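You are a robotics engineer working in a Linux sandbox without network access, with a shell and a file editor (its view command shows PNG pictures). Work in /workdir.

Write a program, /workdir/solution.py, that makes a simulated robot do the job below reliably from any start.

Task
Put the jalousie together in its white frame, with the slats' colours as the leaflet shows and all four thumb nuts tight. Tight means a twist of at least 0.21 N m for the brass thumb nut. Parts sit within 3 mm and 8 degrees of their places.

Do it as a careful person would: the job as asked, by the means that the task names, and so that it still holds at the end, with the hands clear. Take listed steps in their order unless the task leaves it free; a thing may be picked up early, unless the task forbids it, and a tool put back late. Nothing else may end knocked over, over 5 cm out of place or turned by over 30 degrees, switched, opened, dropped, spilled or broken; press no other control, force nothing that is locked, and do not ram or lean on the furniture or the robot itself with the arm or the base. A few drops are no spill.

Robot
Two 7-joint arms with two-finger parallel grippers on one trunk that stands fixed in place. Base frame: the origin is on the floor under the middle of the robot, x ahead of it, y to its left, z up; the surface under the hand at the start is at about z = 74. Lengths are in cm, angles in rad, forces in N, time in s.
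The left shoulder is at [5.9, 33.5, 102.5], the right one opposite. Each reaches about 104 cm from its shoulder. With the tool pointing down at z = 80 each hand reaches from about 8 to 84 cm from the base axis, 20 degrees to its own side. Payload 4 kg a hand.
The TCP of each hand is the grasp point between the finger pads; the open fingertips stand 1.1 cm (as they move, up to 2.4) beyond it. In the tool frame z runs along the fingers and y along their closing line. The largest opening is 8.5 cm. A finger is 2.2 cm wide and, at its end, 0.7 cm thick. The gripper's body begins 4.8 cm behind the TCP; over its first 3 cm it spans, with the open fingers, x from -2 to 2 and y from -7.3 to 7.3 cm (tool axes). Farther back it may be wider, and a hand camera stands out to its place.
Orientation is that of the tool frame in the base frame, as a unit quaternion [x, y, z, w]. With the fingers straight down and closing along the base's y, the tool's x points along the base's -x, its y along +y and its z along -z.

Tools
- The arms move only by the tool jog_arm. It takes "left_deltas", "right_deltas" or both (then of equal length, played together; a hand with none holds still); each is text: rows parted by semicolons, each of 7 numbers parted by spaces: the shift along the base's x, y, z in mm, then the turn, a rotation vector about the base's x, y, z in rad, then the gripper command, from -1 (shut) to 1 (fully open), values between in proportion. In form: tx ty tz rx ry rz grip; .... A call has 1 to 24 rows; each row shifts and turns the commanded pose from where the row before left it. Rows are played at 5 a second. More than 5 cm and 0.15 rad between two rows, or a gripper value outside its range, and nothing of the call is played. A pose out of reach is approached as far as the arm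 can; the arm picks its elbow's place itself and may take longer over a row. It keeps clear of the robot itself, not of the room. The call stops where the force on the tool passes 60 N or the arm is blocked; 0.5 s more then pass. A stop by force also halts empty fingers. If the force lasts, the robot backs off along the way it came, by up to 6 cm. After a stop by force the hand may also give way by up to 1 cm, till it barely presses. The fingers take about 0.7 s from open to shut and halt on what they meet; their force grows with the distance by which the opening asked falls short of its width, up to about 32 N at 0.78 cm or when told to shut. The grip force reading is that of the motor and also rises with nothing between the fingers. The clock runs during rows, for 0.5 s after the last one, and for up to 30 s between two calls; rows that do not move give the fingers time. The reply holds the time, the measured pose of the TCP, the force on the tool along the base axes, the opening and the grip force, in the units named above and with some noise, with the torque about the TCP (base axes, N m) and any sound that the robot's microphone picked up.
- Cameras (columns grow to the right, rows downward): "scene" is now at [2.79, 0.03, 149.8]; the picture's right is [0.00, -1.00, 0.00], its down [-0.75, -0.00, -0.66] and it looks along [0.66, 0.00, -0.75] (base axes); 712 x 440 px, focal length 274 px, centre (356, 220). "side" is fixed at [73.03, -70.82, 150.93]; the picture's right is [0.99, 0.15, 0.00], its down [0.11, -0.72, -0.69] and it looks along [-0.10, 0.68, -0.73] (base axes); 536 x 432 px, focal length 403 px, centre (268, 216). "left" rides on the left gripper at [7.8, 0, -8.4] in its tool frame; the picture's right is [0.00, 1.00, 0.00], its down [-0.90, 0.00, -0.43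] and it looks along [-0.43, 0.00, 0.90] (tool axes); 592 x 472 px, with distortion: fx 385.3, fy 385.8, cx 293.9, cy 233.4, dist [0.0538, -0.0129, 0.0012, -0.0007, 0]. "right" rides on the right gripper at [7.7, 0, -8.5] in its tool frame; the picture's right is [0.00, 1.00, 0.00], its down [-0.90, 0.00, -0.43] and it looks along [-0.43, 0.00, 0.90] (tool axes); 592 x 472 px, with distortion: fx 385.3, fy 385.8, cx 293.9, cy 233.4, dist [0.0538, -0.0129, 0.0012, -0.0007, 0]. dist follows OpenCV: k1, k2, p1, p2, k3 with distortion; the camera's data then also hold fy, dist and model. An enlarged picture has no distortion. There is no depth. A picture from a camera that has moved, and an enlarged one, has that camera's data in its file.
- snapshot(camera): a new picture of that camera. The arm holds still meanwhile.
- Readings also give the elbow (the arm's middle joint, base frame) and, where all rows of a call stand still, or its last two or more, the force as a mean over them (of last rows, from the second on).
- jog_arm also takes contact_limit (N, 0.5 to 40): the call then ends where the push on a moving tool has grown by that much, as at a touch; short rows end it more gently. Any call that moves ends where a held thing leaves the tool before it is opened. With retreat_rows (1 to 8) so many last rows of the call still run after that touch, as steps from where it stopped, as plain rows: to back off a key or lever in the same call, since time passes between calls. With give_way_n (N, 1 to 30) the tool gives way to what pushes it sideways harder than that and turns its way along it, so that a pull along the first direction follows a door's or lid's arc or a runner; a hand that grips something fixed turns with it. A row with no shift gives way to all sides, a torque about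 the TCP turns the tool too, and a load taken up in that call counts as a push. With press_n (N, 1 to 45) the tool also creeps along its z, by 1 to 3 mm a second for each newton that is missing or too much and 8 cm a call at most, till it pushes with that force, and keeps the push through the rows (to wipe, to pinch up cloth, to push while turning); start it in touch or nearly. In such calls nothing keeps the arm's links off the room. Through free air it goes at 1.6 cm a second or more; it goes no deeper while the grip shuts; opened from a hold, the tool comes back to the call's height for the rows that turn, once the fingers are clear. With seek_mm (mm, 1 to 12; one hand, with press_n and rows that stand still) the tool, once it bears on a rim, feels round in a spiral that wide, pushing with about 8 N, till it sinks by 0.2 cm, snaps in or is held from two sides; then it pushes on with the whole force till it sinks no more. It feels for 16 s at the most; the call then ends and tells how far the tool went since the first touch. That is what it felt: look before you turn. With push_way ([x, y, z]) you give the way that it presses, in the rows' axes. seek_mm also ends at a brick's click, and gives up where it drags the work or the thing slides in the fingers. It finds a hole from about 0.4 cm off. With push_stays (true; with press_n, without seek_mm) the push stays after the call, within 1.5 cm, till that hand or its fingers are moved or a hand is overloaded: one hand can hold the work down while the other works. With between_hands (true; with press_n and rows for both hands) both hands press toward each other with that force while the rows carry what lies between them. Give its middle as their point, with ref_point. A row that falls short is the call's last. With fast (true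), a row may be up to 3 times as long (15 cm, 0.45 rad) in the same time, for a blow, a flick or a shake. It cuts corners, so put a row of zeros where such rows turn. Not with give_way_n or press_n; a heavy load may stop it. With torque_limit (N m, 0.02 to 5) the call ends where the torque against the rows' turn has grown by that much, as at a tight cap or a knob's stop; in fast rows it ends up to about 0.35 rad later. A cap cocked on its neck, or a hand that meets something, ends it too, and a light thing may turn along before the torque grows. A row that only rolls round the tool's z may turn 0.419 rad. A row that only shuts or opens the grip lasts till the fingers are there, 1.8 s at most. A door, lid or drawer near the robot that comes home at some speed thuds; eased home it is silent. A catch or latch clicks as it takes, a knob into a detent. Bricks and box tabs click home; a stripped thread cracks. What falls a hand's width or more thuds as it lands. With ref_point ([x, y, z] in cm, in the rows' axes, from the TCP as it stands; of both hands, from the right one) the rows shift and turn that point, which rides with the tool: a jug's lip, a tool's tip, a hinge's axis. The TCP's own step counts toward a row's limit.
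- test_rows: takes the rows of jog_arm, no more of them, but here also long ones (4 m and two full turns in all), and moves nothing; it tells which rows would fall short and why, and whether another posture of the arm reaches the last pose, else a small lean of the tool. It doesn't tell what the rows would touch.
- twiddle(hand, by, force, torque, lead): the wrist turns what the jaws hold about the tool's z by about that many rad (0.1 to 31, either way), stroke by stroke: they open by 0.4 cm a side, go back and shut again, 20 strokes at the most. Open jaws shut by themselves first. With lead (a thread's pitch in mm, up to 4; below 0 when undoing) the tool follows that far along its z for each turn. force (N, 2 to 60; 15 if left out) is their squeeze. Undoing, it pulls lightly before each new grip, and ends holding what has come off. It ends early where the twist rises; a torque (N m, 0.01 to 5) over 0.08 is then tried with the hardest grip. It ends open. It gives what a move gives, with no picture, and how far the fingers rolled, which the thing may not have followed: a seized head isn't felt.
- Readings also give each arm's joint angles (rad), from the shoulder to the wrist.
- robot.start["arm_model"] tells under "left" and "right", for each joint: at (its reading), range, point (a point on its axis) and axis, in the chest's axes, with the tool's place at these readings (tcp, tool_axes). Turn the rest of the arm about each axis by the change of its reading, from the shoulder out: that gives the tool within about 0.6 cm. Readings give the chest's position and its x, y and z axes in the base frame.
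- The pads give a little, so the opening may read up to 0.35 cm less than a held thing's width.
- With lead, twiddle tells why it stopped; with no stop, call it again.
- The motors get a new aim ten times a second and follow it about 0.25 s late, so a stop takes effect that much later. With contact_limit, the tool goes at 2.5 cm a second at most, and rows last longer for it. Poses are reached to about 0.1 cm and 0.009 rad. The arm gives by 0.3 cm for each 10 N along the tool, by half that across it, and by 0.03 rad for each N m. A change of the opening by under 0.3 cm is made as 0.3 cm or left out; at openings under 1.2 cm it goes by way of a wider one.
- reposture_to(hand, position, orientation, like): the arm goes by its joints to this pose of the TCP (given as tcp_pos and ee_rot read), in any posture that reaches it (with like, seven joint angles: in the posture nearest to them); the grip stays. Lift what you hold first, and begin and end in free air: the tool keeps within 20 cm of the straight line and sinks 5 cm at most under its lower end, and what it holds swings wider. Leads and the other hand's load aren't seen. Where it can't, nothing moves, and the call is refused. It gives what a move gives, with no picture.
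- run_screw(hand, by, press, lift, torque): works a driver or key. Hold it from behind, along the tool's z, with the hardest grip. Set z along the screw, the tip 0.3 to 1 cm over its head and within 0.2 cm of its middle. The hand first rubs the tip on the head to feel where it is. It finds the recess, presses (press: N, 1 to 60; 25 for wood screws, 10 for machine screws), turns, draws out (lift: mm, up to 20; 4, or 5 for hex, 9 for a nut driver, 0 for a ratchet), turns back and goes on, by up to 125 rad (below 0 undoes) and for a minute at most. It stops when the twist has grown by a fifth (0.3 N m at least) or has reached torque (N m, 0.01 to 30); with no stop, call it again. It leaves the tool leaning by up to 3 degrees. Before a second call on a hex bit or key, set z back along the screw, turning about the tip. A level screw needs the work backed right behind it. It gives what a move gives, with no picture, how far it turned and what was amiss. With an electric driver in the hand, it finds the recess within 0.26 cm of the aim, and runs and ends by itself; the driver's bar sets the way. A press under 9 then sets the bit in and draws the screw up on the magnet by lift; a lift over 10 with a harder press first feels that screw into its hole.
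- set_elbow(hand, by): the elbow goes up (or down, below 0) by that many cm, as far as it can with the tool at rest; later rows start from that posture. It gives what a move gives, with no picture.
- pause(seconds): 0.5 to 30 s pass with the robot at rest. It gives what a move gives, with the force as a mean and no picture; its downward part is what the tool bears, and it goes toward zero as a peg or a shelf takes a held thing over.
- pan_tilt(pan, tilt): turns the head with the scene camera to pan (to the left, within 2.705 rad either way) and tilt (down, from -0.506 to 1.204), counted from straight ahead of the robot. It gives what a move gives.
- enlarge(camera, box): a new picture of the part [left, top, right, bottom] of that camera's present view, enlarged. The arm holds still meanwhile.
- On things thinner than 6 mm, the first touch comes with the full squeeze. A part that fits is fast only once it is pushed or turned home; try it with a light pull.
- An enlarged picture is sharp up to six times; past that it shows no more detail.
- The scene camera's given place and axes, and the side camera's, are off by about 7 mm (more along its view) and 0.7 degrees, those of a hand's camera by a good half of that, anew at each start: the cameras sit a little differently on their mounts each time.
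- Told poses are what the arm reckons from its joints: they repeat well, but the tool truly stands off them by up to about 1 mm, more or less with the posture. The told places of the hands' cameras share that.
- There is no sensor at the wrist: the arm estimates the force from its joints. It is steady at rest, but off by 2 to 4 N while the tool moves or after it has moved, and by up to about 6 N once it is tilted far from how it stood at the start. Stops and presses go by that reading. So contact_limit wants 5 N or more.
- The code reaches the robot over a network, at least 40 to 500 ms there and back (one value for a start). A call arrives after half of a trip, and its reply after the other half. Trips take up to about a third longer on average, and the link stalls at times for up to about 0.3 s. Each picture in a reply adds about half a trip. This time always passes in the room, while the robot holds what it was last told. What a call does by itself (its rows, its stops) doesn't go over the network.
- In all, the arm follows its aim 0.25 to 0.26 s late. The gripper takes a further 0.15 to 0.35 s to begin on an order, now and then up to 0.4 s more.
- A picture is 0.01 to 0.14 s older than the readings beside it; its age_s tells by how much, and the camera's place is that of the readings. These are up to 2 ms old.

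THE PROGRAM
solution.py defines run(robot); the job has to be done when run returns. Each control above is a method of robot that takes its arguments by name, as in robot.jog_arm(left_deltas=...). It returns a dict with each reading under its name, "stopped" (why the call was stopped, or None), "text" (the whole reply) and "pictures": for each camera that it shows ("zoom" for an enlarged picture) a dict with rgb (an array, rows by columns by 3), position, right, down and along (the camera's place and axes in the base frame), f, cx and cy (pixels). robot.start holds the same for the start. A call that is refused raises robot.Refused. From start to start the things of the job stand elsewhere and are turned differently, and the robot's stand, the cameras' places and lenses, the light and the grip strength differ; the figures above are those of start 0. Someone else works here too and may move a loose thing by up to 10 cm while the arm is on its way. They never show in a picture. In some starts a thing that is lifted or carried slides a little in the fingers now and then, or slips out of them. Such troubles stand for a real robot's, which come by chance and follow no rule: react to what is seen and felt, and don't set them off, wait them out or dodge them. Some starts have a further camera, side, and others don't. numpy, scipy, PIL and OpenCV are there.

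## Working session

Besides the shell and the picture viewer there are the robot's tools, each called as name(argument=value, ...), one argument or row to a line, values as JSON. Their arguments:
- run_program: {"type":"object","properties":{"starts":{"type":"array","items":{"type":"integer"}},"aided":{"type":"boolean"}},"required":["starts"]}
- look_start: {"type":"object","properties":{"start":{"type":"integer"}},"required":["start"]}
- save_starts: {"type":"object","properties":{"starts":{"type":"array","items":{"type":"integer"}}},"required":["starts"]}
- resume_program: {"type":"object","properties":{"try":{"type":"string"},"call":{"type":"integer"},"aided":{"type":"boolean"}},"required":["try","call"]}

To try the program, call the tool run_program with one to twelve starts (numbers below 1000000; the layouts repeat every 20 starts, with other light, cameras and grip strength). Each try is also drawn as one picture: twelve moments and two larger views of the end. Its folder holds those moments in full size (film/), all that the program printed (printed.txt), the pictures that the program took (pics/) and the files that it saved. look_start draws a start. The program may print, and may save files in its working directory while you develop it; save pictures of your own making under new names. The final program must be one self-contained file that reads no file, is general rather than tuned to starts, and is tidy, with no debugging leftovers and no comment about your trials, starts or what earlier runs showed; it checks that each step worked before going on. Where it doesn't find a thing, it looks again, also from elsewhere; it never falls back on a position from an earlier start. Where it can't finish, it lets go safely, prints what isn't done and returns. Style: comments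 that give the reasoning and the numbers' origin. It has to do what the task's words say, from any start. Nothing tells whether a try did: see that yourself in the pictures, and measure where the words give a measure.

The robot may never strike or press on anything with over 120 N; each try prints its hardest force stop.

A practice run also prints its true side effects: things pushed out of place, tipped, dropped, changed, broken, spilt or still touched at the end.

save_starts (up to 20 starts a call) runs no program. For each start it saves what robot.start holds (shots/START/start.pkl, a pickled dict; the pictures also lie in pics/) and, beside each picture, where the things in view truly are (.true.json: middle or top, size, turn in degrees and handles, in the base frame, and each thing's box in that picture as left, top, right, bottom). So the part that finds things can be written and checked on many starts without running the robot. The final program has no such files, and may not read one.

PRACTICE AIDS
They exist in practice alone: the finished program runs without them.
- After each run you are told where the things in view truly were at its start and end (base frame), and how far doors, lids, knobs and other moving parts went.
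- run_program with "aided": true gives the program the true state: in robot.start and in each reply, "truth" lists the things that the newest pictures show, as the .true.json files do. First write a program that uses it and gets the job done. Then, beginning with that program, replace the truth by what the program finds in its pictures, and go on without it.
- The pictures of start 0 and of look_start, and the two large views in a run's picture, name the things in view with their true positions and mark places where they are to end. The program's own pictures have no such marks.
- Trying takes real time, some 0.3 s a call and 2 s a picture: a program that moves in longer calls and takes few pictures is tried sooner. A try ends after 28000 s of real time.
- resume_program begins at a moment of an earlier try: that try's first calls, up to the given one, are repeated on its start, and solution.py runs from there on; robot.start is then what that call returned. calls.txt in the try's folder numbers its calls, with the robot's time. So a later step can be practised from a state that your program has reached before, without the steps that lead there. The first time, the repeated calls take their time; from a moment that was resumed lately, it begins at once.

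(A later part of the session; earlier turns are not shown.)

```bash
cd /workdir; cat src/f_job.py
```

```text
# --------------------------------------------------------------------------------- handling

SKEWS = (0, 14, -14)


def tool_for(arm, t):
    """The tool pose that puts the held part at t."""
    return t @ inverse(arm.grasp)


class Handler(Finder):
    """Takes parts, changes the grip on them, and lowers them into their places."""

    def captive(self, part, t):
        """Whether the part, at the pose t, stands in a slot or comb or on a stud."""
        points = apply(t, part.kind.shape.skin)
        return min(solid.distance(points).min() for solid in self.fixtures + FRAME.placed(self.frame)) < -0.3

    def skews(self, part):
        """The angles by which the jaws may come askew. A captive part would jam."""
        return (0,) if self.captive(part, part.pose) else SKEWS

    def close_on(self, arm, part, plan):
        """Come in over the part, have a last look, and shut the jaws on it."""
        hold = plan.grip.tool @ plan.skew
        expected = part.pose = part.pose @ plan.flip
        arm.asked = plan.grip.opening
        self.travel(arm, expected @ hold @ back(HOVER))
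        seeds = grid_of(expected, 0.9, 0.9, 0.3, (0, -6, 6))
        found = self.detect(part, [self.snap(arm.name)], seeds, 0.3, level=True, expected=expected)
        if found is None:
            part.lose()
            raise Trouble("the %s isn't where it was" % part.kind.name)
        part.pose = part.nearest_flip(found, expected)
        if apart(part.pose, expected)[0] > 0.6 or apart(part.pose, expected)[1] > 8:
            part.sure = False
            raise Trouble("the %s has moved" % part.kind.name)
        part.sure, part.blocked = False, part.blocked + 1
        target = part.pose @ hold @ back(-plan.grip.scrape)
        arm.move(target @ back(2))
        arm.settle(target @ back(2))
        if arm.feel(target, pace=0.35) > 0.25 + plan.grip.scrape:
            raise Trouble("the fingers met something beside the %s" % part.kind.name)
        arm.jaws(0)
        if not -0.45 < arm.gap - plan.grip.width < 0.45:
            part.lose()
            raise Trouble("the jaws missed the %s" % part.kind.name)
        # The jaws centre the part and square it to their faces; the rest stays as it lay.
        grasp, tips = inverse(arm.pose) @ part.pose, shift(z=fingertip(arm.gap) - 0.5)
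        across = grasp[:3, :3] @ plan.grip.tool[:3, 1]
        grasp = tips @ twist(np.r_[0, 0, 0, np.cross(across, (0, 1, 0))]) @ inverse(tips) @ grasp
        grasp[1, 3] = 0
        arm.held, arm.grasp, arm.width, part.pose = part, grasp, arm.gap, None

    def lift(self, arm):
        """Draw the held part up until it is free; out of a slot, in the plane of the jaws."""
        across, solids = arm.aim[:3, 1], self.solids()
        way = unit(UP - across * across[2]) if self.captive(arm.held, arm.aim @ arm.grasp) else UP
        for height in (1.2, 1.7, 2.2, 3, 4, 5, 6.5):
            above = moved(arm.aim, height * way)
            if self.room(apply(above @ arm.grasp, arm.held.kind.shape.skin), solids) > 0.9:
                break
        if arm.feel(above, limit=20, pace=0.5) > 0.5:
            part = arm.let_go()
            arm.jaws(arm.width + 1.2)
            raise Trouble("the %s is stuck" % part.kind.name)

    def take(self, part, plan):
        self.park(self.other(plan.arm))
        self.close_on(plan.arm, part, plan)
        self.lift(plan.arm)
        part.blocked = 0

    def release(self, arm, more=1.2):
        part = arm.let_go()
        arm.jaws(arm.width + more)
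        arm.move(arm.aim @ back(2), pace=0.7)
        arm.move(arm.aim @ back(HOVER - 3))
        return part

    def set_down(self, arm, rest):
        """Lower the held part until the table bears it, and let go."""
        self.travel(arm, moved(tool_for(arm, rest), 1.3 * UP))
        short = arm.feel(moved(tool_for(arm, rest), -0.15 * UP), limit=6)
        part = self.release(arm)
        # A slat stands as it was put; anything else may have been put down on a tilt, to fall flat.
        part.sure = part.kind is SLAT and abs(rest[2, 2]) > 0.999 and short < 0.5
        if part.sure:
            part.pose = pose((*part.pose[:2, 3], rest[2, 3]), rest[:3, :3])

    def rests(self, part, spots, tilts):
        """Goals on the spots (each with its price), with the part turned from upright by one of the tilts."""
        goals = []
        for (price, spot), yaw, tilt in itertools.product(spots, range(0, 360, 30 if part.kind is NUT else 180), tilts):
            t = spot @ turn("z", yaw) @ tilt
            lowest = apply(t, part.kind.shape.corners)[:, 2].min()
            goals.append(Goal(price + angle(tilt[:3, 2], tilts[0][:3, 2]) / 9, [moved(t, (self.table - lowest) * UP)]))
        return goals

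    def hand_over(self, slat, spots):
        """Take a lying slat by its edges and pass it to the other hand, which takes its faces."""
        rests = self.rests(slat, spots, SLAT_RESTS)
        for (_, spot), giver in itertools.product(spots, sorted(self.arms, key=lambda a: -a.side * slat.pose[1, 3])):
            # Both hands lean 45 degrees to their own sides, with the slat between them over the spot.
            station = pose((*spot[:2, 3], self.table + 6), self.frame[:3, :3]) @ shift(x=1) @ turn("x", 45 * giver.side)
            first = self.plan(slat, slat.pose, [Goal(0, [station @ flip]) for flip in BAR_FLIPS], EDGE_GRIPS,
                              [giver], skews=self.skews(slat))
            if first:
                hand = gripper(first.grip.opening).placed(first.goal.poses[0] @ first.grip.tool)
                if self.plan(slat, station, rests, FACE_GRIPS, [self.other(giver)], hand):
                    break
        else:
            return None
        self.take(slat, first)
        self.travel(giver, tool_for(giver, first.goal.poses[0]))
        self.gauge(giver)
        slat.pose = giver.pose @ giver.grasp
        hand = gripper(first.grip.opening).placed(giver.pose)
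        second = self.plan(slat, slat.pose, rests, FACE_GRIPS, [self.other(giver)], hand)
        if not second:
            raise Trouble("the other hand can't take the slat")
        self.close_on(second.arm, slat, second)
        giver.held, slat.blocked = None, 0
        giver.jaws(first.grip.opening)
        giver.move(giver.aim @ back(HOVER), pace=1.5)
        self.park(giver)
        return second

    def take_aside(self, part, spots):
        """Take the part so that it can be put down on a spot: upright, else nearer to that, else as it lies."""
        def take(tilts, grips=ALL_GRIPS[part.kind.name]):
            plan = self.plan(part, part.pose, self.rests(part, spots, tilts), grips, self.arms, skews=self.skews(part))
            if plan:
                self.take(part, plan)
            return plan

        if part.kind is SLAT:
            plan = take(SLAT_RESTS, FACE_GRIPS) or self.hand_over(part, spots)
        elif part.kind is BATTEN:
            plan = take(BATTEN_RESTS)
        else:
            plan = take(NUT_RESTS) or (part.pose[2, 2] < -0.4 and take(NUT_SIDE_RESTS))
        return plan or take(tilt_of(part.pose) @ part.kind.flips)

    def fingertips_at(self, part, points, ways):
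        """The arm and tool pose for shut fingertips at the first point that suits, free to go all the ways."""
        hands = [attitude(yaw, lean, roll) @ back(fingertip(0))
                 for yaw in (0, 45, -45, 90, -90) for lean in (15, 0, 30, 45) for roll in (0, 12, -12)]
        tools = np.array([[moved(t, point + way - apply(t, gripper(0).corners)[:, 2].min() * UP) for way in ways]
                          for point in points for t in hands])
        own = part.kind.shape.placed(part.pose)
        costs = np.array([index // len(hands) / 2 if self.room(apply(t, swept_hand(0, 0)), own) > 0.05 else np.inf
                          for index, t in enumerate(tools[:, 0])])
        found = {arm: self.cheapest(arm, tools, costs, Grip(None, 0, 0), self.solids(part)) for arm in self.arms}
        arm = min(self.arms, key=lambda a: found[a][0])
        return None if found[arm][1] is None else (arm, tools[found[arm][1], 0])

    def slides(self, part):
        """Distances and ways by which the part can slide to where a grip fits; free ones to bare table first."""
        solids, skin = self.solids(part), apply(part.pose, part.kind.shape.skin) + 0.2 * UP
        snug = min([0] + [solid.distance(skin).min() for solid in solids])
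        # A bar goes straight only when it is pushed along or across, or led by a gap beside the frame.
        ways = [(upright(part.pose) @ turn("z", yaw))[:3, 0] for yaw in range(0, 360, 30 if part.kind is NUT else 90)]
        found = []
        for distance, way in itertools.product((2, 4, 7, 10, 13), ways + [-self.frame[:3, 0]]):
            end, swept = moved(part.pose, distance * way), skin + np.outer(np.arange(distance + 2), way)[:, None]
            x, y, _ = apply(inverse(self.frame), end[:3, 3])
            rubs = max(0.1, snug - min(solid.distance(swept).min() for solid in solids))
            # It stays 5 cm from the table's edge and among the things that are modelled. It turns or rides
            # up by itself where it rubs by half a centimetre.
            if x > -15.5 and abs(y) < 42 and self.before_leaflets(swept).min() > 0 and rubs < 0.55:
                found.append((8 * rubs + 0.1 * distance - min(4, *self.bare_around([end[:3, 3]])), distance, way))
        for _, distance, way in sorted(found, key=lambda slide: slide[0]):
            if any(self.pick(arm, part, moved(part.pose, distance * way), grip, SKEWS, solids)
                   for arm in self.arms for grip in ALL_GRIPS[part.kind.name]):
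                yield distance, way

    def rake(self, part):
        """Push a part that is hemmed in out into the open, with the fingertips set down behind it."""
        middle, corners = part.pose[:3, 3], apply(part.pose, part.kind.shape.corners)
        for distance, way in self.slides(part):
            behind = middle + (((corners - middle) @ way).min() - 2) * way
            # The tips ride over a thin part unless they brush what it lies on.
            points = [np.r_[(behind + aside * np.cross(UP, way))[:2], z]
                      for z in (corners[:, 2].min() + 0.1, self.table + 0.1, middle[2] - 0.2)
                      for aside in (0, 0.6, -0.6, 1.2, -1.2)]
            touch = self.fingertips_at(part, points, np.outer(np.linspace(0, distance + 1, 8), way))
            if touch:
                arm, tool = touch
                self.park(self.other(arm))
                arm.jaws(0)
                self.travel(arm, tool @ back(HOVER))
                arm.move(tool @ back(2.5))
                part.sure = False
                if arm.feel(tool @ back(-0.15), limit=6) < 0.5:
                    short = arm.feel(moved(arm.pose, (distance + 1) * way), limit=15, pace=0.4)
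                    part.pose = moved(part.pose, max(0, distance - short) * way)
                arm.move(moved(arm.aim, -0.3 * way), moved(arm.aim @ back(HOVER), -0.3 * way), pace=1.0)
                return arm.jaws(WIDE / 2)

    def fetch(self, part, goals, grips, arms):
        """Get the part into a hand that can bring it to a goal, by way of the table if need be."""
        for _ in range(5):
            self.locate(part)
            if part.blocked >= 2:       # neither a new look nor the wait for its neighbours to go has helped
                part.blocked = 1
                self.rake(part)
                self.locate(part)
            plan = self.plan(part, part.pose, goals, grips, arms)
            if plan:
                self.take(part, plan)
                return plan
            halfway = (part.pose[:3, 3] + goals[0].poses[0][:3, 3]) / 2
            free = itertools.islice(self.spots(part, halfway), 10)
            onward = [(self.plan(part, t, goals, grips, arms), t) for t in free]
            spots = sorted([(plan.cost + 0.2 * rank, t) for rank, (plan, t) in enumerate(onward) if plan],
                           key=lambda spot: spot[0])[:3]
            if not spots:
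                raise Trouble("there is no free spot to change the grip on the " + part.kind.name)
            plan = self.take_aside(part, spots)
            if not plan:
                part.sure, part.blocked = False, part.blocked + 1
                raise Trouble("the %s lies where no grip fits" % part.kind.name)
            self.set_down(plan.arm, plan.goal.poses[0])
        raise Trouble("the %s doesn't come to lie right" % part.kind.name)

    def gauge(self, arm):
        """Measure the held part anew: it may have slid, though only along the jaws' faces.

        Returns the drift: the motion from where the frame is booked to where this arm now finds it.
        """
        part, guess = arm.held, arm.pose @ arm.grasp
        views = [self.snap(arm.name)]
        if part.kind is not NUT:    # the hand's camera sees one end of a bar only; the hand hides a nut from the head
            views.append(self.zoom(guess[:3, 3], part.kind.shape.corners.max() + 6))
        reckoned = views[0].pose
        fit = self.fit(part, [self.register(view, part.kind.shape.placed(guess)) for view in views])
        drift = reckoned @ inverse(views[0].pose)
        tool = inverse(drift) @ arm.pose
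        found = fit.in_jaws(tool, arm.grasp)
        if fit.quality(found)[0] < 0.5:
            raise Trouble("the %s can't be made out in the hand" % part.kind.name)
        arm.grasp = inverse(tool) @ found
        return drift

    def lower_in(self, arm, start, stages, offsets):
        """Feel the held part into its place, from the pose start just over it.

        stages: its further poses, each with how far short of it the part may stop. When it is caught,
        it is drawn back and tried again with the next of the offsets (in the frame's x and y).
        """
        def tool(t, offset=(0, 0)):
            return drift @ tool_for(arm, moved(t, self.frame[:3, :2] @ offset))

        drift, goal = np.eye(4), stages[-1][0]
        out = unit(start[:3, 3] - goal[:3, 3])
        self.travel(arm, tool(moved(start, 1.3 * out)))
        for offset in offsets:
            drift = self.gauge(arm)
            hand = apply(tool(goal), gripper(round(arm.width, 1)).skin)
            if arm.strain(tool(goal)) > 8 or self.room(hand, self.solids()) <= 0:
                raise Trouble("the %s has slid too far in the fingers" % arm.held.kind.name)
            arm.settle(tool(start, offset))
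            if all(arm.feel(tool(t, offset)) < short for t, short in stages):
                return
            arm.feel(tool(moved(start, 0.6 * out), offset), limit=15, pace=0.5)
        raise Trouble("the %s doesn't go in" % arm.held.kind.name)

    def check_seat(self, arm, part, seat):
        """Measure a bar that has been let go over its seat; tells by how much its worst corner is off."""
        corners, half = part.kind.shape.corners, part.kind.shape.corners.max()
        part.pose, part.sure = seat, False
        # In its guides a bar can only hang too high, at one end or both.
< truncated lines 276-298 >
...]
        if best is None:
            raise Trouble("the %s can't be pushed home" % part.kind.name)
        above = moved(tools[best, 0], (local[2, 3] + along * local[2, 0] + 1.5) * out)
        arm.jaws(0)
        self.travel(arm, above)
        short = arm.feel(moved(tools[best, 0], -0.2 * out), limit=10, pace=0.3)
        arm.move(above, above @ back(4))
        arm.jaws(WIDE / 2)
        return short - 0.2

    def put_aside(self, arm):
        """Put the held part on a free spot, upright if the grip allows it."""
        part = arm.held
        self.lift(arm)
        spots = list(enumerate(itertools.islice(self.spots(part, arm.pose[:3, 3]), 3)))
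        tilts = np.array([np.eye(4), turn("x", 90), tilt_of(arm.pose @ arm.grasp)])[:, None] @ part.kind.flips
        goals = self.rests(part, spots, tilts.reshape(-1, 4, 4))
        if goals:
            poses, grip = np.array([goal.poses for goal in goals]), Grip(None, arm.width, arm.width + 1.2)
            costs = 10 * (1 - np.abs(poses[:, 0, 2, 2]))
            best = self.cheapest(arm, tool_for(arm, poses), costs, grip, self.solids())[1]
            if best is not None:
                self.set_down(arm, poses[best, 0])

    def stand_down(self):
        """Put down whatever is held, and take both arms away."""
        for arm in self.arms:
            if arm.held:
                try:
                    self.put_aside(arm)
                except Trouble as why:
                    print("while putting a part aside:", why)
            if arm.held:        # no spot: lower it onto whatever is under it
                arm.feel(moved(arm.pose, (self.table + 2 - arm.pose[2, 3]) * UP), pace=0.3)
                self.release(arm)
            elif arm.asked < arm.gap - 0.1:
                arm.jaws(arm.gap + 1.2)
            if arm.pose[2, 3] < self.table + 12:
                arm.play(trace([arm.aim, arm.aim @ back(4)], 1.0))
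            self.park(arm)


# ---------------------------------------------------------------------------------- the job

TIGHT = 0.21        # N m, as the task asks
NUT_WIDTH = 2.52    # the jaws' gap when they lie square on a nut
PITCH = 0.125       # the studs' thread
NUT_SEAT = 1.9      # a tight nut's middle over the frame: the batten and half of itself
NUT_START = 0.6     # a nut drops this far over a stud before the thread bites


class Job(Handler):
    """The leaflet's steps. Each can be run again after a trouble, from wherever the parts then are."""

    def __init__(self, robot):
        super().__init__(robot)
        self.colours = None

    def get_ready(self):
        for arm in self.arms:
            arm.move(pose(arm.home[:3, 3], arm.aim[:3, :3]))
            arm.swing_to(arm.home)
        self.calibrate()
        self.map_table()
        self.colours = self.read_leaflet()
        for part in self.slats + self.battens:
            part.lose()
        self.find_stock(self.battens, ON_TRAY, TRAY)
        self.find_stock(self.slats, IN_RACK, RACK)

    def next_part(self, parts, place):
        """Go on with one that went astray, else take the nearest; one that is hemmed in waits."""
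        return min((part for part in parts if not part.fitted), key=lambda part: (
            part.blocked, part.sure, 0 if part.pose is None else np.linalg.norm(part.pose[:3, 3] - place)))

    def fit_bar(self, part, seat, guides, put_in):
        """Bring a slat or batten to its seat, unless it already hangs in its guides (so many cm long); see it home."""
        def guided():
            corners = part.kind.shape.corners
            off = apply(inverse(seat) @ part.nearest_flip(part.pose, seat), corners) - corners
            return np.abs(off[:, 1]).max() < 0.35 and abs(off[:, 0].mean()) < 0.35 and off[:, 2].max() < guides

        self.locate(part)
        if guided():
            arm = self.right
            self.look(arm, seat[:3, 3], 22)
        else:
            arm = put_in()
        felt = np.inf
        for _ in range(4):
            # The task allows 3 mm. Pictures and touch are each good to 1 mm, now and then to 2.
            seen = self.check_seat(arm, part, seat)
            if seen < 0.22 or (seen < 0.45 and felt < 0.2):
                part.fitted = True
                return
            if not guided():
                break
            felt = self.push_home(arm, part, seat)
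        part.sure = False       # it was measured only for how it hangs in its guides
        raise Trouble("the %s isn't home" % part.kind.name)

    def fit_slat(self, index):
        mouth = self.frame @ shift(y=SLOT_MOUTHS[index]) @ turn("x", SLOT_LEAN)
        slat = self.next_part([slat for slat in self.slats if slat.colour == self.colours[index]], mouth[:3, 3])

        def entered(depth, along=0.0, dip=0):
            return mouth @ shift(along, 0, -depth) @ turn("y", dip) @ shift(z=2)

        def put_in():
            # The slots are 2.6 mm longer than a slat, less than the cameras can vouch for. So its far corner
            # dips in first, well short of the end, and is slid up to it: then the near corner is sure to clear.
            # 1.5 cm in, its weight takes it home. Only the right hand can lean the slots' way.
            arm = self.fetch(slat, [Goal(0, [entered(1.5)])], SLOT_GRIPS, [self.right]).arm
            stages = [(entered(0, -0.22, 4), 0.35), (entered(0, 0.15, 4), 0.5), (entered(1.5, 0.11), 0.2)]
            # The aim is a little to the right: from there the slanted push slides it in.
            self.lower_in(arm, entered(-1.1, -0.22, 4), stages, [(0, y) for y in (-0.03, -0.1, 0.04, -0.17, 0.11)])
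            self.release(arm, 0.65)
            return arm

        self.fit_bar(slat, mouth @ shift(z=-2.39), 3.5, put_in)

    def fit_batten(self, side):
        seat = self.frame @ shift(side * STUD_X, 0, 0.5) @ turn("z", 90)
        self.spot_nuts()        # they may lie in the fingers' way
        batten = self.next_part(self.battens, seat[:3, 3])

        def put_in():
            # Where the far studs are out of an upright hand's reach, the batten comes rolled toward the robot.
            # It then goes only 6 mm onto them, as its holes allow, and falls level when it is let go.
            depths = {0: 1.6, 4: 1.0, 8: 0.6, 11: 0.55}
            tips = self.frame @ shift(side * STUD_X, 0, STUD_TOP)
            goals = [Goal(roll / 3, [tips @ shift(z=0.3 - depth) @ turn("y", -roll) @ turn("z", yaw) @ shift(z=0.2)])
                     for roll, depth in depths.items() for yaw in (90, -90)]
            plan = self.fetch(batten, goals, BATTEN_GRIPS, self.arms)
            goal = plan.goal.poses[0]
            depth = tips[2, 3] + 0.5 - goal[2, 3]
            self.lower_in(plan.arm, moved(goal, (depth + 0.5) * UP), [(goal, depth - 0.38)],
                          [(0, 0), (0.1, 0), (-0.1, 0), (0, 0.1), (0, -0.1)])
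            self.release(plan.arm)
            return plan.arm

        self.fit_bar(batten, seat, STUD_TOP - 0.5, put_in)

    def fit_nut(self, x, y):
        stud = self.frame @ shift(x * STUD_X, y * STUD_Y, STUD_TOP)
        self.spot_nuts()
        in_sight = [nut for nut in self.nuts if nut.pose is not None and not nut.fitted]
        nut = self.next_part(in_sight or self.nuts, stud[:3, 3])
        self.locate(nut)

        def strokes(t, yaws):
            """The wrist turns 120 degrees at a time where it has the room, else 60; the nut comes from above."""
            return [Goal((120 - size) / 40, [t @ turn("z", yaw - share * size) @ shift(z=height)
                                             for share, height in ((0, 0), (0.5, 0), (1, 0), (0, 2.5))])
                    for size in (120, 60) for yaw in yaws]

        local = inverse(stud) @ nut.pose
        if np.hypot(*local[:2, 3]) < 0.3 and local[2, 3] < 0.6 and local[2, 2] > 0.93:     # on the stud already
            nut.pose = upright(nut.pose)
            plan = self.plan(nut, nut.pose, strokes(nut.pose, range(0, 360, 60)), WRENCH_GRIPS, self.arms)
            if not plan:
                raise Trouble("no grip fits the nut on its stud")
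            plan = plan._replace(flip=inverse(nut.pose) @ plan.goal.poses[0], skew=np.eye(4))
            self.park(self.other(plan.arm))
            self.close_on(plan.arm, nut, plan)
        else:
            plan = self.fetch(nut, strokes(stud @ shift(z=0.9 - NUT_START), range(0, 360, 15)), WRENCH_GRIPS, self.arms)
            around = [(0, 0), *rod(4, 0.13, (0, 0))[0] @ turn("z", 45)[:2, :2], *rod(4, 0.25, (0, 0))[0]]
            goal = plan.goal.poses[0]
            self.lower_in(plan.arm, goal @ shift(z=NUT_START + 0.5), [(goal @ shift(z=-0.1), 0.38)], around)
        self.screw(plan.arm, round(apart(plan.goal.poses[0], plan.goal.poses[2])[1]))
        seat = self.frame @ shift(x * STUD_X, y * STUD_Y, NUT_SEAT)
        views = [self.snap(plan.arm.name)]
        self.park(plan.arm)
        views.append(self.zoom(seat[:3, 3] - 5 * y * self.frame[:3, 1], 15))
        nut.lose()
        views = [self.register(view, NUT.shape.placed(seat)) for view in views]
        heights = [[seat @ shift(z=z) @ turn("z", spin) for z in np.arange(-0.2, 1.3, 0.1)] for spin in range(0, 60, 4)]
        nut.pose = self.best_of(nut, views, np.array(heights), (0.05, 0.05, 0.2, 0.5, 0.5, 5))
        if nut.pose is None or nut.pose[2, 3] - seat[2, 3] > 0.28:
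            raise Trouble("the nut isn't down on the batten")
        nut.fitted = nut.sure = True

    def screw(self, arm, stroke):
        """Run the gripped nut down its stud, stroke by stroke, and pull it tight.

        A nut that bears pries the jaws apart. Asked to shut 2 mm under its width, they yield at about
        0.3 N m, which spares the thread; at their full force they yield at about 0.55 N m.
        """
        nut = arm.let_go()
        axis, nut.sure = pose(nut.pose[:3, 3]), False
        # The stud has drawn the hand onto its axis. The push from above stays, for the thread to bite.
        hold = inverse(axis) @ pose((*arm.pose[:2, 3], arm.aim[2, 3]), arm.aim[:3, :3])
        travel = max(0, axis[2, 3] - self.frame[2, 3] - NUT_SEAT)
        light, opening = NUT_WIDTH - 0.22, NUT_WIDTH + 1.2      # open, they are 4 mm clear of the corners
        turned, twists = 0, []

        def wind(by, squeeze):
            """Turn the nut on, following the thread down; at each stroke's end the hand takes a new grip."""
            nonlocal turned
            rows, end = [(arm.aim, squeeze)] * (squeeze != arm.asked), turned + by
            while turned < end:
                began = turned // stroke * stroke
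                turned = min(end, turned + 8.58, began + stroke)        # a row may turn 8.59 degrees
                level = axis @ shift(z=-min(travel, turned / 360 * PITCH))
                rows.append((level @ turn("z", began - turned) @ hold, squeeze))
                if turned == began + stroke:
                    way_back = np.linspace(-stroke, 0, stroke // 60 * 7 + 1)
                    rows += [(level @ turn("z", a) @ hold, opening) for a in way_back]
                    rows.append((level @ hold, squeeze))
            if not arm.play(*zip(*rows), give=1.0):
                raise Trouble("the wrist can't turn the nut")
            if not NUT_WIDTH - 0.15 < arm.gap < 3.0:
                raise Trouble("the nut has left its stud")

        def twist_felt():
            arm.play([arm.aim] * 3, give=1.0)
            lever = (arm.pose[:3, 3] - axis[:3, 3]) / 100
            return arm.reading("torque")[2] + np.cross(lever, arm.reading("ft_force"))[2]

        def pull_tight():
            for _ in range(12):         # on, till the jaws lie square on the nut again
                if arm.gap < NUT_WIDTH + 0.06:
                    break
                wind(6, light)
            least = WIDE
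            for _ in range(12):
                wind(2.5, 0)
                least = min(least, arm.gap)
                if arm.gap > least + 0.06:
                    # The reading drifts, so the twist is what goes when the jaws open. One such
                    # measure is good to 0.12 N m.
                    gripped = twist_felt()
                    arm.jaws(opening)
                    twists.append(gripped - twist_felt())
                    return np.mean(twists[-3:]) > TIGHT + 0.12 / np.sqrt(len(twists[-3:]))
            return False

        while turned < (travel / PITCH + 3) * 360:
            for _ in range(4):
                wind(80, light)     # not by whole sixths, after which pried jaws would have shut again unnoticed
                if arm.gap > NUT_WIDTH + 0.08 and pull_tight():
                    arm.aim = arm.pose
                    return arm.move(arm.aim @ back(2), arm.raised(arm.aim @ back(HOVER - 1), 0), pace=1.0)
            # Steps of 0.03 mm a row get lost, and the hand would ride up the nut: set it right once a turn.
            place = arm.aim
            arm.jaws(opening)
            arm.aim = arm.pose
            arm.play([place], give=1.0)
        raise Trouble("the nut turns without getting tight")

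    def stages(self):
        """The leaflet's order of work. Within a stage the order is free."""
        ends, sides = ((1, "far"), (-1, "near")), ((1, "left"), (-1, "right"))
        return [[("finding the kit", self.get_ready)],
                [("slat %d" % (index + 1), functools.partial(self.fit_slat, index)) for index in range(8)],
                [("the %s batten" % end, functools.partial(self.fit_batten, x)) for x, end in ends],
                [("the %s %s nut" % (end, side), functools.partial(self.fit_nut, x, y))
                 for x, end in ends for y, side in sides]]

    def attempt(self, name, action):
        """Do one step, with a fresh look after each trouble; tells whether it got done."""
        troubles = []
        # A third full search of an unchanged table would tell nothing new.
        while len(troubles) < 5 and troubles.count(Missing) < 2:
            try:
                action()
                return True
            except Exception as why:        # a refusal or a fit without data must not leave a part in the hand
                print("%s: %s" % (name, why))
                troubles.append(type(why))
            try:
                if self.bare is not None:
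                    self.stand_down()
                    self.map_table()
            except Exception as why:
                print("while making room:", why)
        return False


def run(robot):
    job = Job(robot)
    undone = []
    for stage in job.stages():
        # A step that fails gets another round after the others of its stage, whose parts may be in its way.
        for _ in range(0 if undone else 3):
            stage = [step for step in stage if not job.attempt(*step)]
        undone += [name for name, _ in stage]
    if job.bare is not None:
        job.attempt("taking the hands away", job.stand_down)
    print("Not done: " + ", ".join(undone) if undone else "The jalousie is together.")
```

resume_program(
  try="031_start319",
  call=556,
  aided=true,
)

```text
start 319: the program ran to its end; ended at 1503 s after 232 calls; force stops 0; side effects: none; picture: runs/032_start319/film.png
truly, at the start (base frame, cm): jalousie slat middle [55.5, 32.6, 76.8], turned -90.0 degrees; jalousie slat middle [55.5, 21.8, 76.8], turned -90.0 degrees; jalousie slat middle [55.5, 29.9, 76.8], turned -90.0 degrees; jalousie slat middle [55.5, 19.1, 76.8], turned -90.0 degrees; jalousie slat middle [55.5, 27.2, 76.8], turned -90.0 degrees; jalousie slat middle [55.5, 16.4, 76.8], turned -90.0 degrees; jalousie slat middle [55.5, 24.5, 76.8], turned -90.0 degrees; jalousie slat middle [55.5, 13.7, 76.8], turned -90.0 degrees; cover batten middle [52.2, -27.0, 76.3], turned 0.0 degrees; cover batten middle [52.2, -32.8, 76.3], turned 0.0 degrees; brass thumb nut middle [41.4, -13.3, 74.9], turned 68.0 degrees; brass thumb nut middle [38.0, -40.1, 74.9], turned -175.0 degrees; brass thumb nut middle [47.9, -42.8, 75.7], turned 135.0 degrees; brass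 thumb nut middle [55.8, -37.6, 75.7], turned -37.0 degrees; jalousie leaflet middle [76.9, 15.7, 87.3], turned -90.0 degrees; jalousie frame middle [54.0, -5.5, 77.3], turned -90.0 degrees
truly, at the end (base frame, cm): jalousie slat middle [54.0, 3.9, 76.3], turned 90.0 degrees; jalousie slat middle [54.0, 1.2, 76.3], turned -90.0 degrees; jalousie slat middle [53.9, -1.5, 76.3], turned 90.0 degrees; jalousie slat middle [53.9, -4.2, 76.3], turned -90.0 degrees; jalousie slat middle [54.0, -6.9, 76.3], turned 90.0 degrees; jalousie slat middle [54.0, -9.6, 76.3], turned -90.0 degrees; jalousie slat middle [54.0, -12.3, 76.3], turned -90.0 degrees; jalousie slat middle [53.9, -15.0, 76.3], turned -90.0 degrees; cover batten middle [61.4, -5.6, 78.8], turned 90.0 degrees; cover batten middle [46.7, -5.5, 78.8], turned 90.0 degrees; brass thumb nut middle [61.5, 6.8, 80.2], turned 91.0 degrees; brass thumb nut middle [46.7, 6.9, 80.2], turned -105.0 degrees; brass thumb nut middle [47.9, -42.8, 75.7], turned 135.0 degrees; brass thumb nut middle [61.3, -18.0, 80.2], turned 33.0 degrees; trigger stick middle [43.0, -67.3, 80.7], turned -90.0 degrees; lever rest middle [43.0, -62.2, 78.3], turned -90.0 degrees
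done t 1502.9 pics 20
```

```bash
cd /workdir; cat sl.sh; cat runs/032_start319/printed.txt; ./sl.sh 032_start319 0 5000 | cut -c1-220 | head -120
```

```text
#!/bin/bash
# usage: sl.sh run t0 t1 [width] : compact log between two times
awk -v a=$2 -v b=$3 '$1+0>=a && $1+0<=b && /^ *[0-9]/' /workdir/runs/$1/log.txt | grep -v "${5:-register\|frame_in}" | sed 's/ q \[[^]]*\]//; s/err \[[^]]*\] F/F/; s/  */ /g; s/stopped in row/row/; s/; the commanded.*//; s/the force on the tool changed by as much as was asked/touch/; s/\[ /[/g' | cut -c1-${4:-150}
done t 1502.9 pics 20
 918.4 STEP 12 the far right nut call 556
 918.4 frame [53.75 -5.51 78.27][-0. -0. -0.4] (0, [1], [0.9, 0.97])
 918.4 blobs nut 2 [[47.0, -37.0, 76.0], [48.0, -43.0, 76.0], [38.0, -40.0, 75.0], [59.0, -55.0, 75.0]]
 918.4 detect nut [46.9 -37.19 75.72][-0. 0. 0.3] (1, [2], [0.93, 1.0]) 1.6s TRUE [47.2, -37.3, 75.7] yaw -29.0 tilt 0 err [-0.3 0.11 0.02]
 918.4 detect nut [46.32 -36.71 77.52][-0. -0. 0.7] (2, [2], [0.95, 1.0]) 1.7s TRUE [47.2, -37.3, 75.7] yaw -29.0 tilt 0 err [-0.88 0.59 1.82]
 918.4 detect nut [47.49 -42.63 75.74][0. 0. -75.4] (3, [2], [0.97, 1.0]) 1.5s TRUE [47.9, -42.8, 75.7] yaw 135.0 tilt 0 err [-0.41 0.17 0.04]
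 918.4 detect nut [47. -42.17 77.54][0. 0. -15.5] (4, [2], [0.99, 1.0]) 1.6s TRUE [47.9, -42.8, 75.7] yaw 135.0 tilt 0 err [-0.9 0.63 1.84]
 918.4 detect nut [37.98 -40.28 74.89][-0. 0. -85.8] (5, [2], [0.96, 1.0]) 1.6s TRUE [38.0, -40.1, 74.9] yaw -175.0 tilt 0 err [-0.02 -0.18 -0.01]
 932.8 detect nut [47.06 -37.29 75.72][0. 0. 0.5] (6, [3, 4], [0.98, 1.0]) 3.0s TRUE [47.2, -37.3, 75.7] yaw -29.0 tilt 0 err [-0.14 0.01 0.02]
 932.8 plan nut [47.1 -37.3 75.7] 0.3s left cost 5.9 w 2.5 grip [-0.8 -0.46 1.95][-0. -30. 30.] skew 0 goal [61.28 -17.99 80.89][-0. -0. -30.1]
 945.5 detect nut [47.09 -37.19 75.71][0.1 -0. -119.9] (9, [5], [0.94, 1.0]) 0.4s TRUE [47.2, -37.3, 75.7] yaw -29.0 tilt 0 err [-0.11 0.11 0.01]
 952.3 feel left short -0.02 F [-1. 0.8 0.5] 
 953.7 held left gap 2.52 30.5 TRUE [47.1, -37.3, 75.7] yaw -30.0 tilt 0 err [-0.05 0.11 0.01]
 955.3 feel left short 0.07 F [-0.2 -0.9 -0.2] TRUE [47.0, -37.2, 77.3] yaw -30.0 tilt 0 err [0. 0.05 0.01]
 958.8 gauge [0.02 0.02 -0. -0.46 0.36 -0.13] (11, [6], [1.0, 0.97]) TRUE [61.5, -18.1, 83.4] yaw 60.0 tilt 0 err [-0.12 -0.02 -0.07]
 964.5 STOP row 6 (left hand): touch
 964.5 feel left short 0.63 F [-1.4 -1.7 1.2] TRUE [61.4, -17.9, 81.5] yaw 60.0 tilt 0 err [-0.13 -0.08 -0.08]
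 965.8 feel left short -0.02 F [-1.7 -0.8 -0.4] TRUE [61.5, -18.0, 82.7] yaw 60.0 tilt 0 err [-0.17 0. -0.08]
 965.8 gauge [0.02 -0. -0. -0.16 0.67 -0.1 ] (13, [7], [0.95, 0.97]) TRUE [61.5, -18.0, 82.7] yaw 60.0 tilt 0 err [-0.15 0. -0.08]
 972.2 feel left short 0.66 F [-3.7 0.2 6.5] TRUE [61.6, -18.1, 81.5] yaw 60.0 tilt 1 err [-0.1 -0.01 -0.04]
 973.7 feel left short 0.57 F [-0.4 -1.7 -0.2] TRUE [61.5, -18.0, 82.1] yaw 60.0 tilt 1 err [-0.16 -0.05 -0.09]
 973.7 gauge [-0.01 0.01 0. 0.41 -0.39 -0.14] (15, [8], [0.9, 0.97]) TRUE [61.5, -18.0, 82.1] yaw 60.0 tilt 1 err [-0.17 -0.03 -0.09]
 980.0 STOP row 8 (left hand): touch
 980.0 feel left short 0.64 F [-0.6 -0.9 0.8] TRUE [61.6, -17.9, 81.5] yaw 60.0 tilt 1 err [-0.19 -0.05 -0.06]
 981.4 feel left short 0.06 F [-1.2 -0.8 -0.2] TRUE [61.5, -17.9, 82.6] yaw 60.0 tilt 0 err [-0.08 -0.04 -0.06]
 981.4 gauge [-0.02 -0.03 0. -0.51 -0.08 -0.01] (17, [9], [0.93, 1.0]) TRUE [61.5, -17.9, 82.6] yaw 60.0 tilt 0 err [-0.1 -0.07 -0.06]
 987.7 feel left short 0.10 F [-0.1 -2.3 -1. ] TRUE [61.3, -17.8, 80.9] yaw 60.0 tilt 0 err [-0.1 -0.11 -0.02]
1016.0 creep [0.08 -0.03 0.03 -0.05 -0.05 0.05]
1045.3 creep [-0.05 0.07 0.13 0.1 -0.03 -0.23]
1078.4 creep [-0.03 0.01 0.12 0.02 0.1 -0.11]
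1108.1 creep [0.03 0.08 0.15 -0.2 -0.25 0.03]
1137.5 creep [0.02 -0.04 0.09 0.16 -0.01 0.04]
1170.9 creep [0.01 0.11 0.14 -0.09 0.21 -0.14]
1200.2 creep [-0.08 -0.06 0.05 0.12 -0.08 -0.14]
1207.8 stroke 20 True T [0.42 -0.21 0.4 ] F [-1.3 -4. 1. ] gap 2.85 19.6 TRUE [61.3, -17.9, 80.2] yaw 38.0 tilt 0 err [
1209.2 stroke 1 True T [0.23 -0.43 0.39] F [-4.5 -3.6 -0.3] gap 2.88 18.1 TRUE [61.3, -17.9, 80.2] yaw 38.0 tilt 0 err [
1210.0 stroke 1 True T [0.14 -0.46 0.29] F [-2.2 -3.2 0.2] gap 2.88 19.1 TRUE [61.3, -17.9, 80.2] yaw 38.0 tilt 0 err [
1210.8 stroke 1 True T [0.33 -0.22 0.14] F [-2. -1.4 2.4] gap 2.88 18.4 TRUE [61.4, -17.9, 80.2] yaw 38.0 tilt 0 err [
1214.8 stroke 11 True T [-0.1 -0.16 0.02] F [-2.6 1. 1.7] gap 2.85 17.1 TRUE [61.4, -17.8, 80.2] yaw 38.0 tilt 0 err [
1216.3 stroke 1 True T [0.51 -0.29 0.25] F [-2.5 -2.2 1.6] gap 2.75 17.8 TRUE [61.4, -17.8, 80.2] yaw 38.0 tilt 0 err [
1217.7 stroke 1 True T [0.62 -0.23 0.15] F [-1.8 -2. 0.3] gap 2.65 17.5 TRUE [61.4, -17.8, 80.2] yaw 38.0 tilt 0 err [
1220.5 stroke 2 True T [0.22 -0.38 0.53] F [-1.8 -1.3 0.3] gap 2.52 30.1 TRUE [61.4, -17.8, 80.2] yaw 38.0 tilt 0 err [
1221.3 stroke 1 True T [0.39 -0.47 0.79] F [-1.9 -2.4 -1.2] gap 2.52 30.1 TRUE [61.4, -17.9, 80.2] yaw 36.0 tilt 0 err [
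1222.1 stroke 1 True T [0.22 -0.36 0.85] F [-2.9 -2.3 -0.3] gap 2.55 30.7 TRUE [61.4, -17.9, 80.2] yaw 35.0 tilt 0 err [
1222.9 stroke 1 True T [-0.03 -0.37 0.54] F [-3.6 0.4 -0.5] gap 2.6 31.0 TRUE [61.4, -17.9, 80.2] yaw 34.0 tilt 0 err [
1224.0 still T [-0.08 -0.13 0.5 ] F [-2.3 0.8 -0.5] gap 2.6
1226.4 still T [0.13 -0.24 -0.06] F [-0.3 0.7 -1.5] gap 3.73
1235.7 best_of nut [61.11 -17.9 80.32][-0. -0. 3.5] (20, [10, 11], [0.72, 0.95]) 0.4s TRUE [61.4, -17.9, 80.2] yaw 33.0 tilt 0 err [-0.29 0. 0.12]
1235.7 STEP 13 the near left nut call 668
1235.7 frame [53.86 -5.49 78.27][-0. -0. -0.3] (21, [12], [0.99, 0.96])
1235.7 blobs nut 13 [[48.0, -43.0, 76.0], [38.0, -40.0, 75.0], [59.0, -54.0, 75.0]]
1235.7 detect nut [47.61 -42.74 75.75][0. -0. -15.4] (22, [13], [0.99, 1.0]) 2.1s TRUE [47.9, -42.8, 75.7] yaw 135.0 tilt 0 err [-0.29 0.06 0.05]
1235.7 detect nut [46.99 -42.17 77.55][0. 0. -15.4] (23, [13], [1.0, 1.0]) 1.4s TRUE [47.9, -42.8, 75.7] yaw 135.0 tilt 0 err [-0.91 0.63 1.85]
1235.7 detect nut [38.17 -40.48 74.89][0. 0. 154.5] (24, [13], [0.96, 1.0]) 1.8s TRUE [38.0, -40.1, 74.9] yaw -175.0 tilt 0 err [0.17 -0.38 -0.01]
1248.4 detect nut [37.9 -40.17 74.89][-0. -0. -25.3] (25, [14, 15], [0.94, 1.0]) 5.2s TRUE [38.0, -40.1, 74.9] yaw -175.0 tilt 0 err [-0.1 -0.07 -0.01
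1248.4 plan nut [37.9 -40.2 74.9] 0.1s right cost 3.4 w 2.5 grip [-0. 0. 1.95][-0. 0. 30.] skew 0 goal [46.44 6.94 80.89][-0. 0. 74.6]
1257.4 detect nut [37.86 -40.14 74.91][-0. 0.1 -25.5] (28, [16], [0.87, 1.0]) 0.5s TRUE [38.0, -40.1, 74.9] yaw -175.0 tilt 0 err [-0.14 -0.04 0.01]
1264.1 feel right short 0.02 F [1.7 -2.4 -1. ] 
1265.3 held right gap 2.52 30.7 TRUE [38.0, -40.1, 74.9] yaw -175.0 tilt 0 err [-0.14 -0.01 0.01]
1266.7 feel right short -0.01 F [1.3 -0.1 -2. ] TRUE [38.1, -40.1, 76.1] yaw -175.0 tilt 1 err [-0.07 -0.03 -0.02]
1272.0 gauge [-0.18 0.05 -0.07 -0.83 -1.07 -0.02] (30, [17], [0.94, 1.0]) TRUE [46.4, 7.1, 83.2] yaw -75.0 tilt 1 err [-0.08 -0.12 -0.05]
1277.7 STOP row 6 (right hand): touch
1277.7 feel right short 0.62 F [0.6 0.6 1.2] TRUE [46.6, 7.0, 81.5] yaw -75.0 tilt 1 err [-0.1 -0.07 -0.12]
1279.1 feel right short -0.03 F [1.2 0.7 -1.5] TRUE [46.5, 6.9, 82.6] yaw -75.0 tilt 1 err [-0.15 -0.05 -0.01]
1279.1 gauge [-0.01 0. -0. 0.81 0.61 -0. ] (32, [18], [0.94, 1.0]) TRUE [46.5, 6.9, 82.7] yaw -75.0 tilt 1 err [-0.15 -0.05 -0.11]
1285.0 feel right short 0.11 F [0. 1.5 1.4] TRUE [46.7, 6.9, 80.9] yaw -75.0 tilt 0 err [-0.17 -0.1 -0.03]
1306.9 creep [-0.09 0. 0.15 0.71 0.18 -0.17]
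1335.1 creep [0.04 0.06 0.08 -0.04 -0.37 0.07]
1363.6 creep [-0.01 0.02 0.12 -0.12 0.01 -0.07]
1387.0 creep [0.03 -0.02 0.15 0.22 -0.27 0.05]
1415.5 creep [0. 0.06 0.09 -0.25 0.18 -0.34]
1443.6 creep [-0.03 0.04 0.13 -0.01 -0.22 0.35]
1467.3 creep [0.03 0. -0.01 0.18 -0.05 -0.28]
1478.3 stroke 27 True T [-0.38 -0.13 0.37] F [-1.3 -0.7 0.8] gap 2.8 18.9 TRUE [46.7, 7.0, 80.2] yaw -98.0 tilt 0 err [-
1479.8 stroke 1 True T [-0.1 0.17 0.09] F [0.8 3.3 1.3] gap 2.88 17.3 TRUE [46.7, 7.0, 80.3] yaw -98.0 tilt 0 err [-
1480.6 stroke 1 True T [-0.45 0.04 0.15] F [-1.1 1. 1. ] gap 2.88 18.2 TRUE [46.7, 7.0, 80.3] yaw -98.0 tilt 0 err [-
1481.3 stroke 1 True T [-0.17 0.26 0.11] F [-1.7 1.9 1.1] gap 2.88 18.5 TRUE [46.7, 7.0, 80.2] yaw -98.0 tilt 0 err [-
1482.1 stroke 1 True T [-0.22 0.34 0.1 ] F [-1.2 1.4 0.8] gap 2.85 16.9 TRUE [46.7, 7.0, 80.2] yaw -98.0 tilt 0 err [-
1483.5 stroke 1 True T [0.09 0.2 0.03] F [-0.4 2.3 1.2] gap 2.75 17.3 TRUE [46.7, 7.0, 80.3] yaw -98.0 tilt 0 err [-
1484.8 stroke 1 True T [-0.39 0.21 -0.15] F [-2.6 2.6 1.6] gap 2.65 18.0 TRUE [46.7, 7.0, 80.2] yaw -98.0 tilt 0 err [-
1487.4 stroke 2 True T [0.14 0.52 0.21] F [-0.9 1.7 1.2] gap 2.52 29.6 TRUE [46.7, 7.0, 80.2] yaw -98.0 tilt 0 err [-
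1488.2 stroke 1 True T [-0.37 0.17 0.5 ] F [-1.7 2.5 0.2] gap 2.52 30.4 TRUE [46.7, 7.0, 80.3] yaw -100.0 tilt 0 err [
1489.0 stroke 1 True T [0.21 0.47 0.53] F [-0.7 1.1 -0.9] gap 2.55 30.7 TRUE [46.7, 7.0, 80.3] yaw -102.0 tilt 0 err [
1489.8 stroke 1 True T [-0.27 0.21 0.67] F [-1. 1.9 -0.6] gap 2.55 30.5 TRUE [46.7, 7.0, 80.3] yaw -104.0 tilt 0 err [
1490.5 stroke 1 True T [0.34 0.2 0.54] F [-0.2 2.7 0. ] gap 2.6 30.4 TRUE [46.7, 7.0, 80.3] yaw -104.0 tilt 0 err [
1491.7 still T [0.16 0.2 0.48] F [-0.5 2.7 0. ] gap 2.6
1494.8 still T [-0.06 0.23 -0.08] F [0.8 0.4 0.5] gap 3.75
1502.9 best_of nut [46.58 6.95 80.03][0.1 -0.1 45.1] (35, [19, 20], [0.95, 0.99]) 0.3s TRUE [46.7, 6.9, 80.2] yaw -105.0 tilt 0 err [-0.12 0.05 -0.17]
1502.9 END call 777
```

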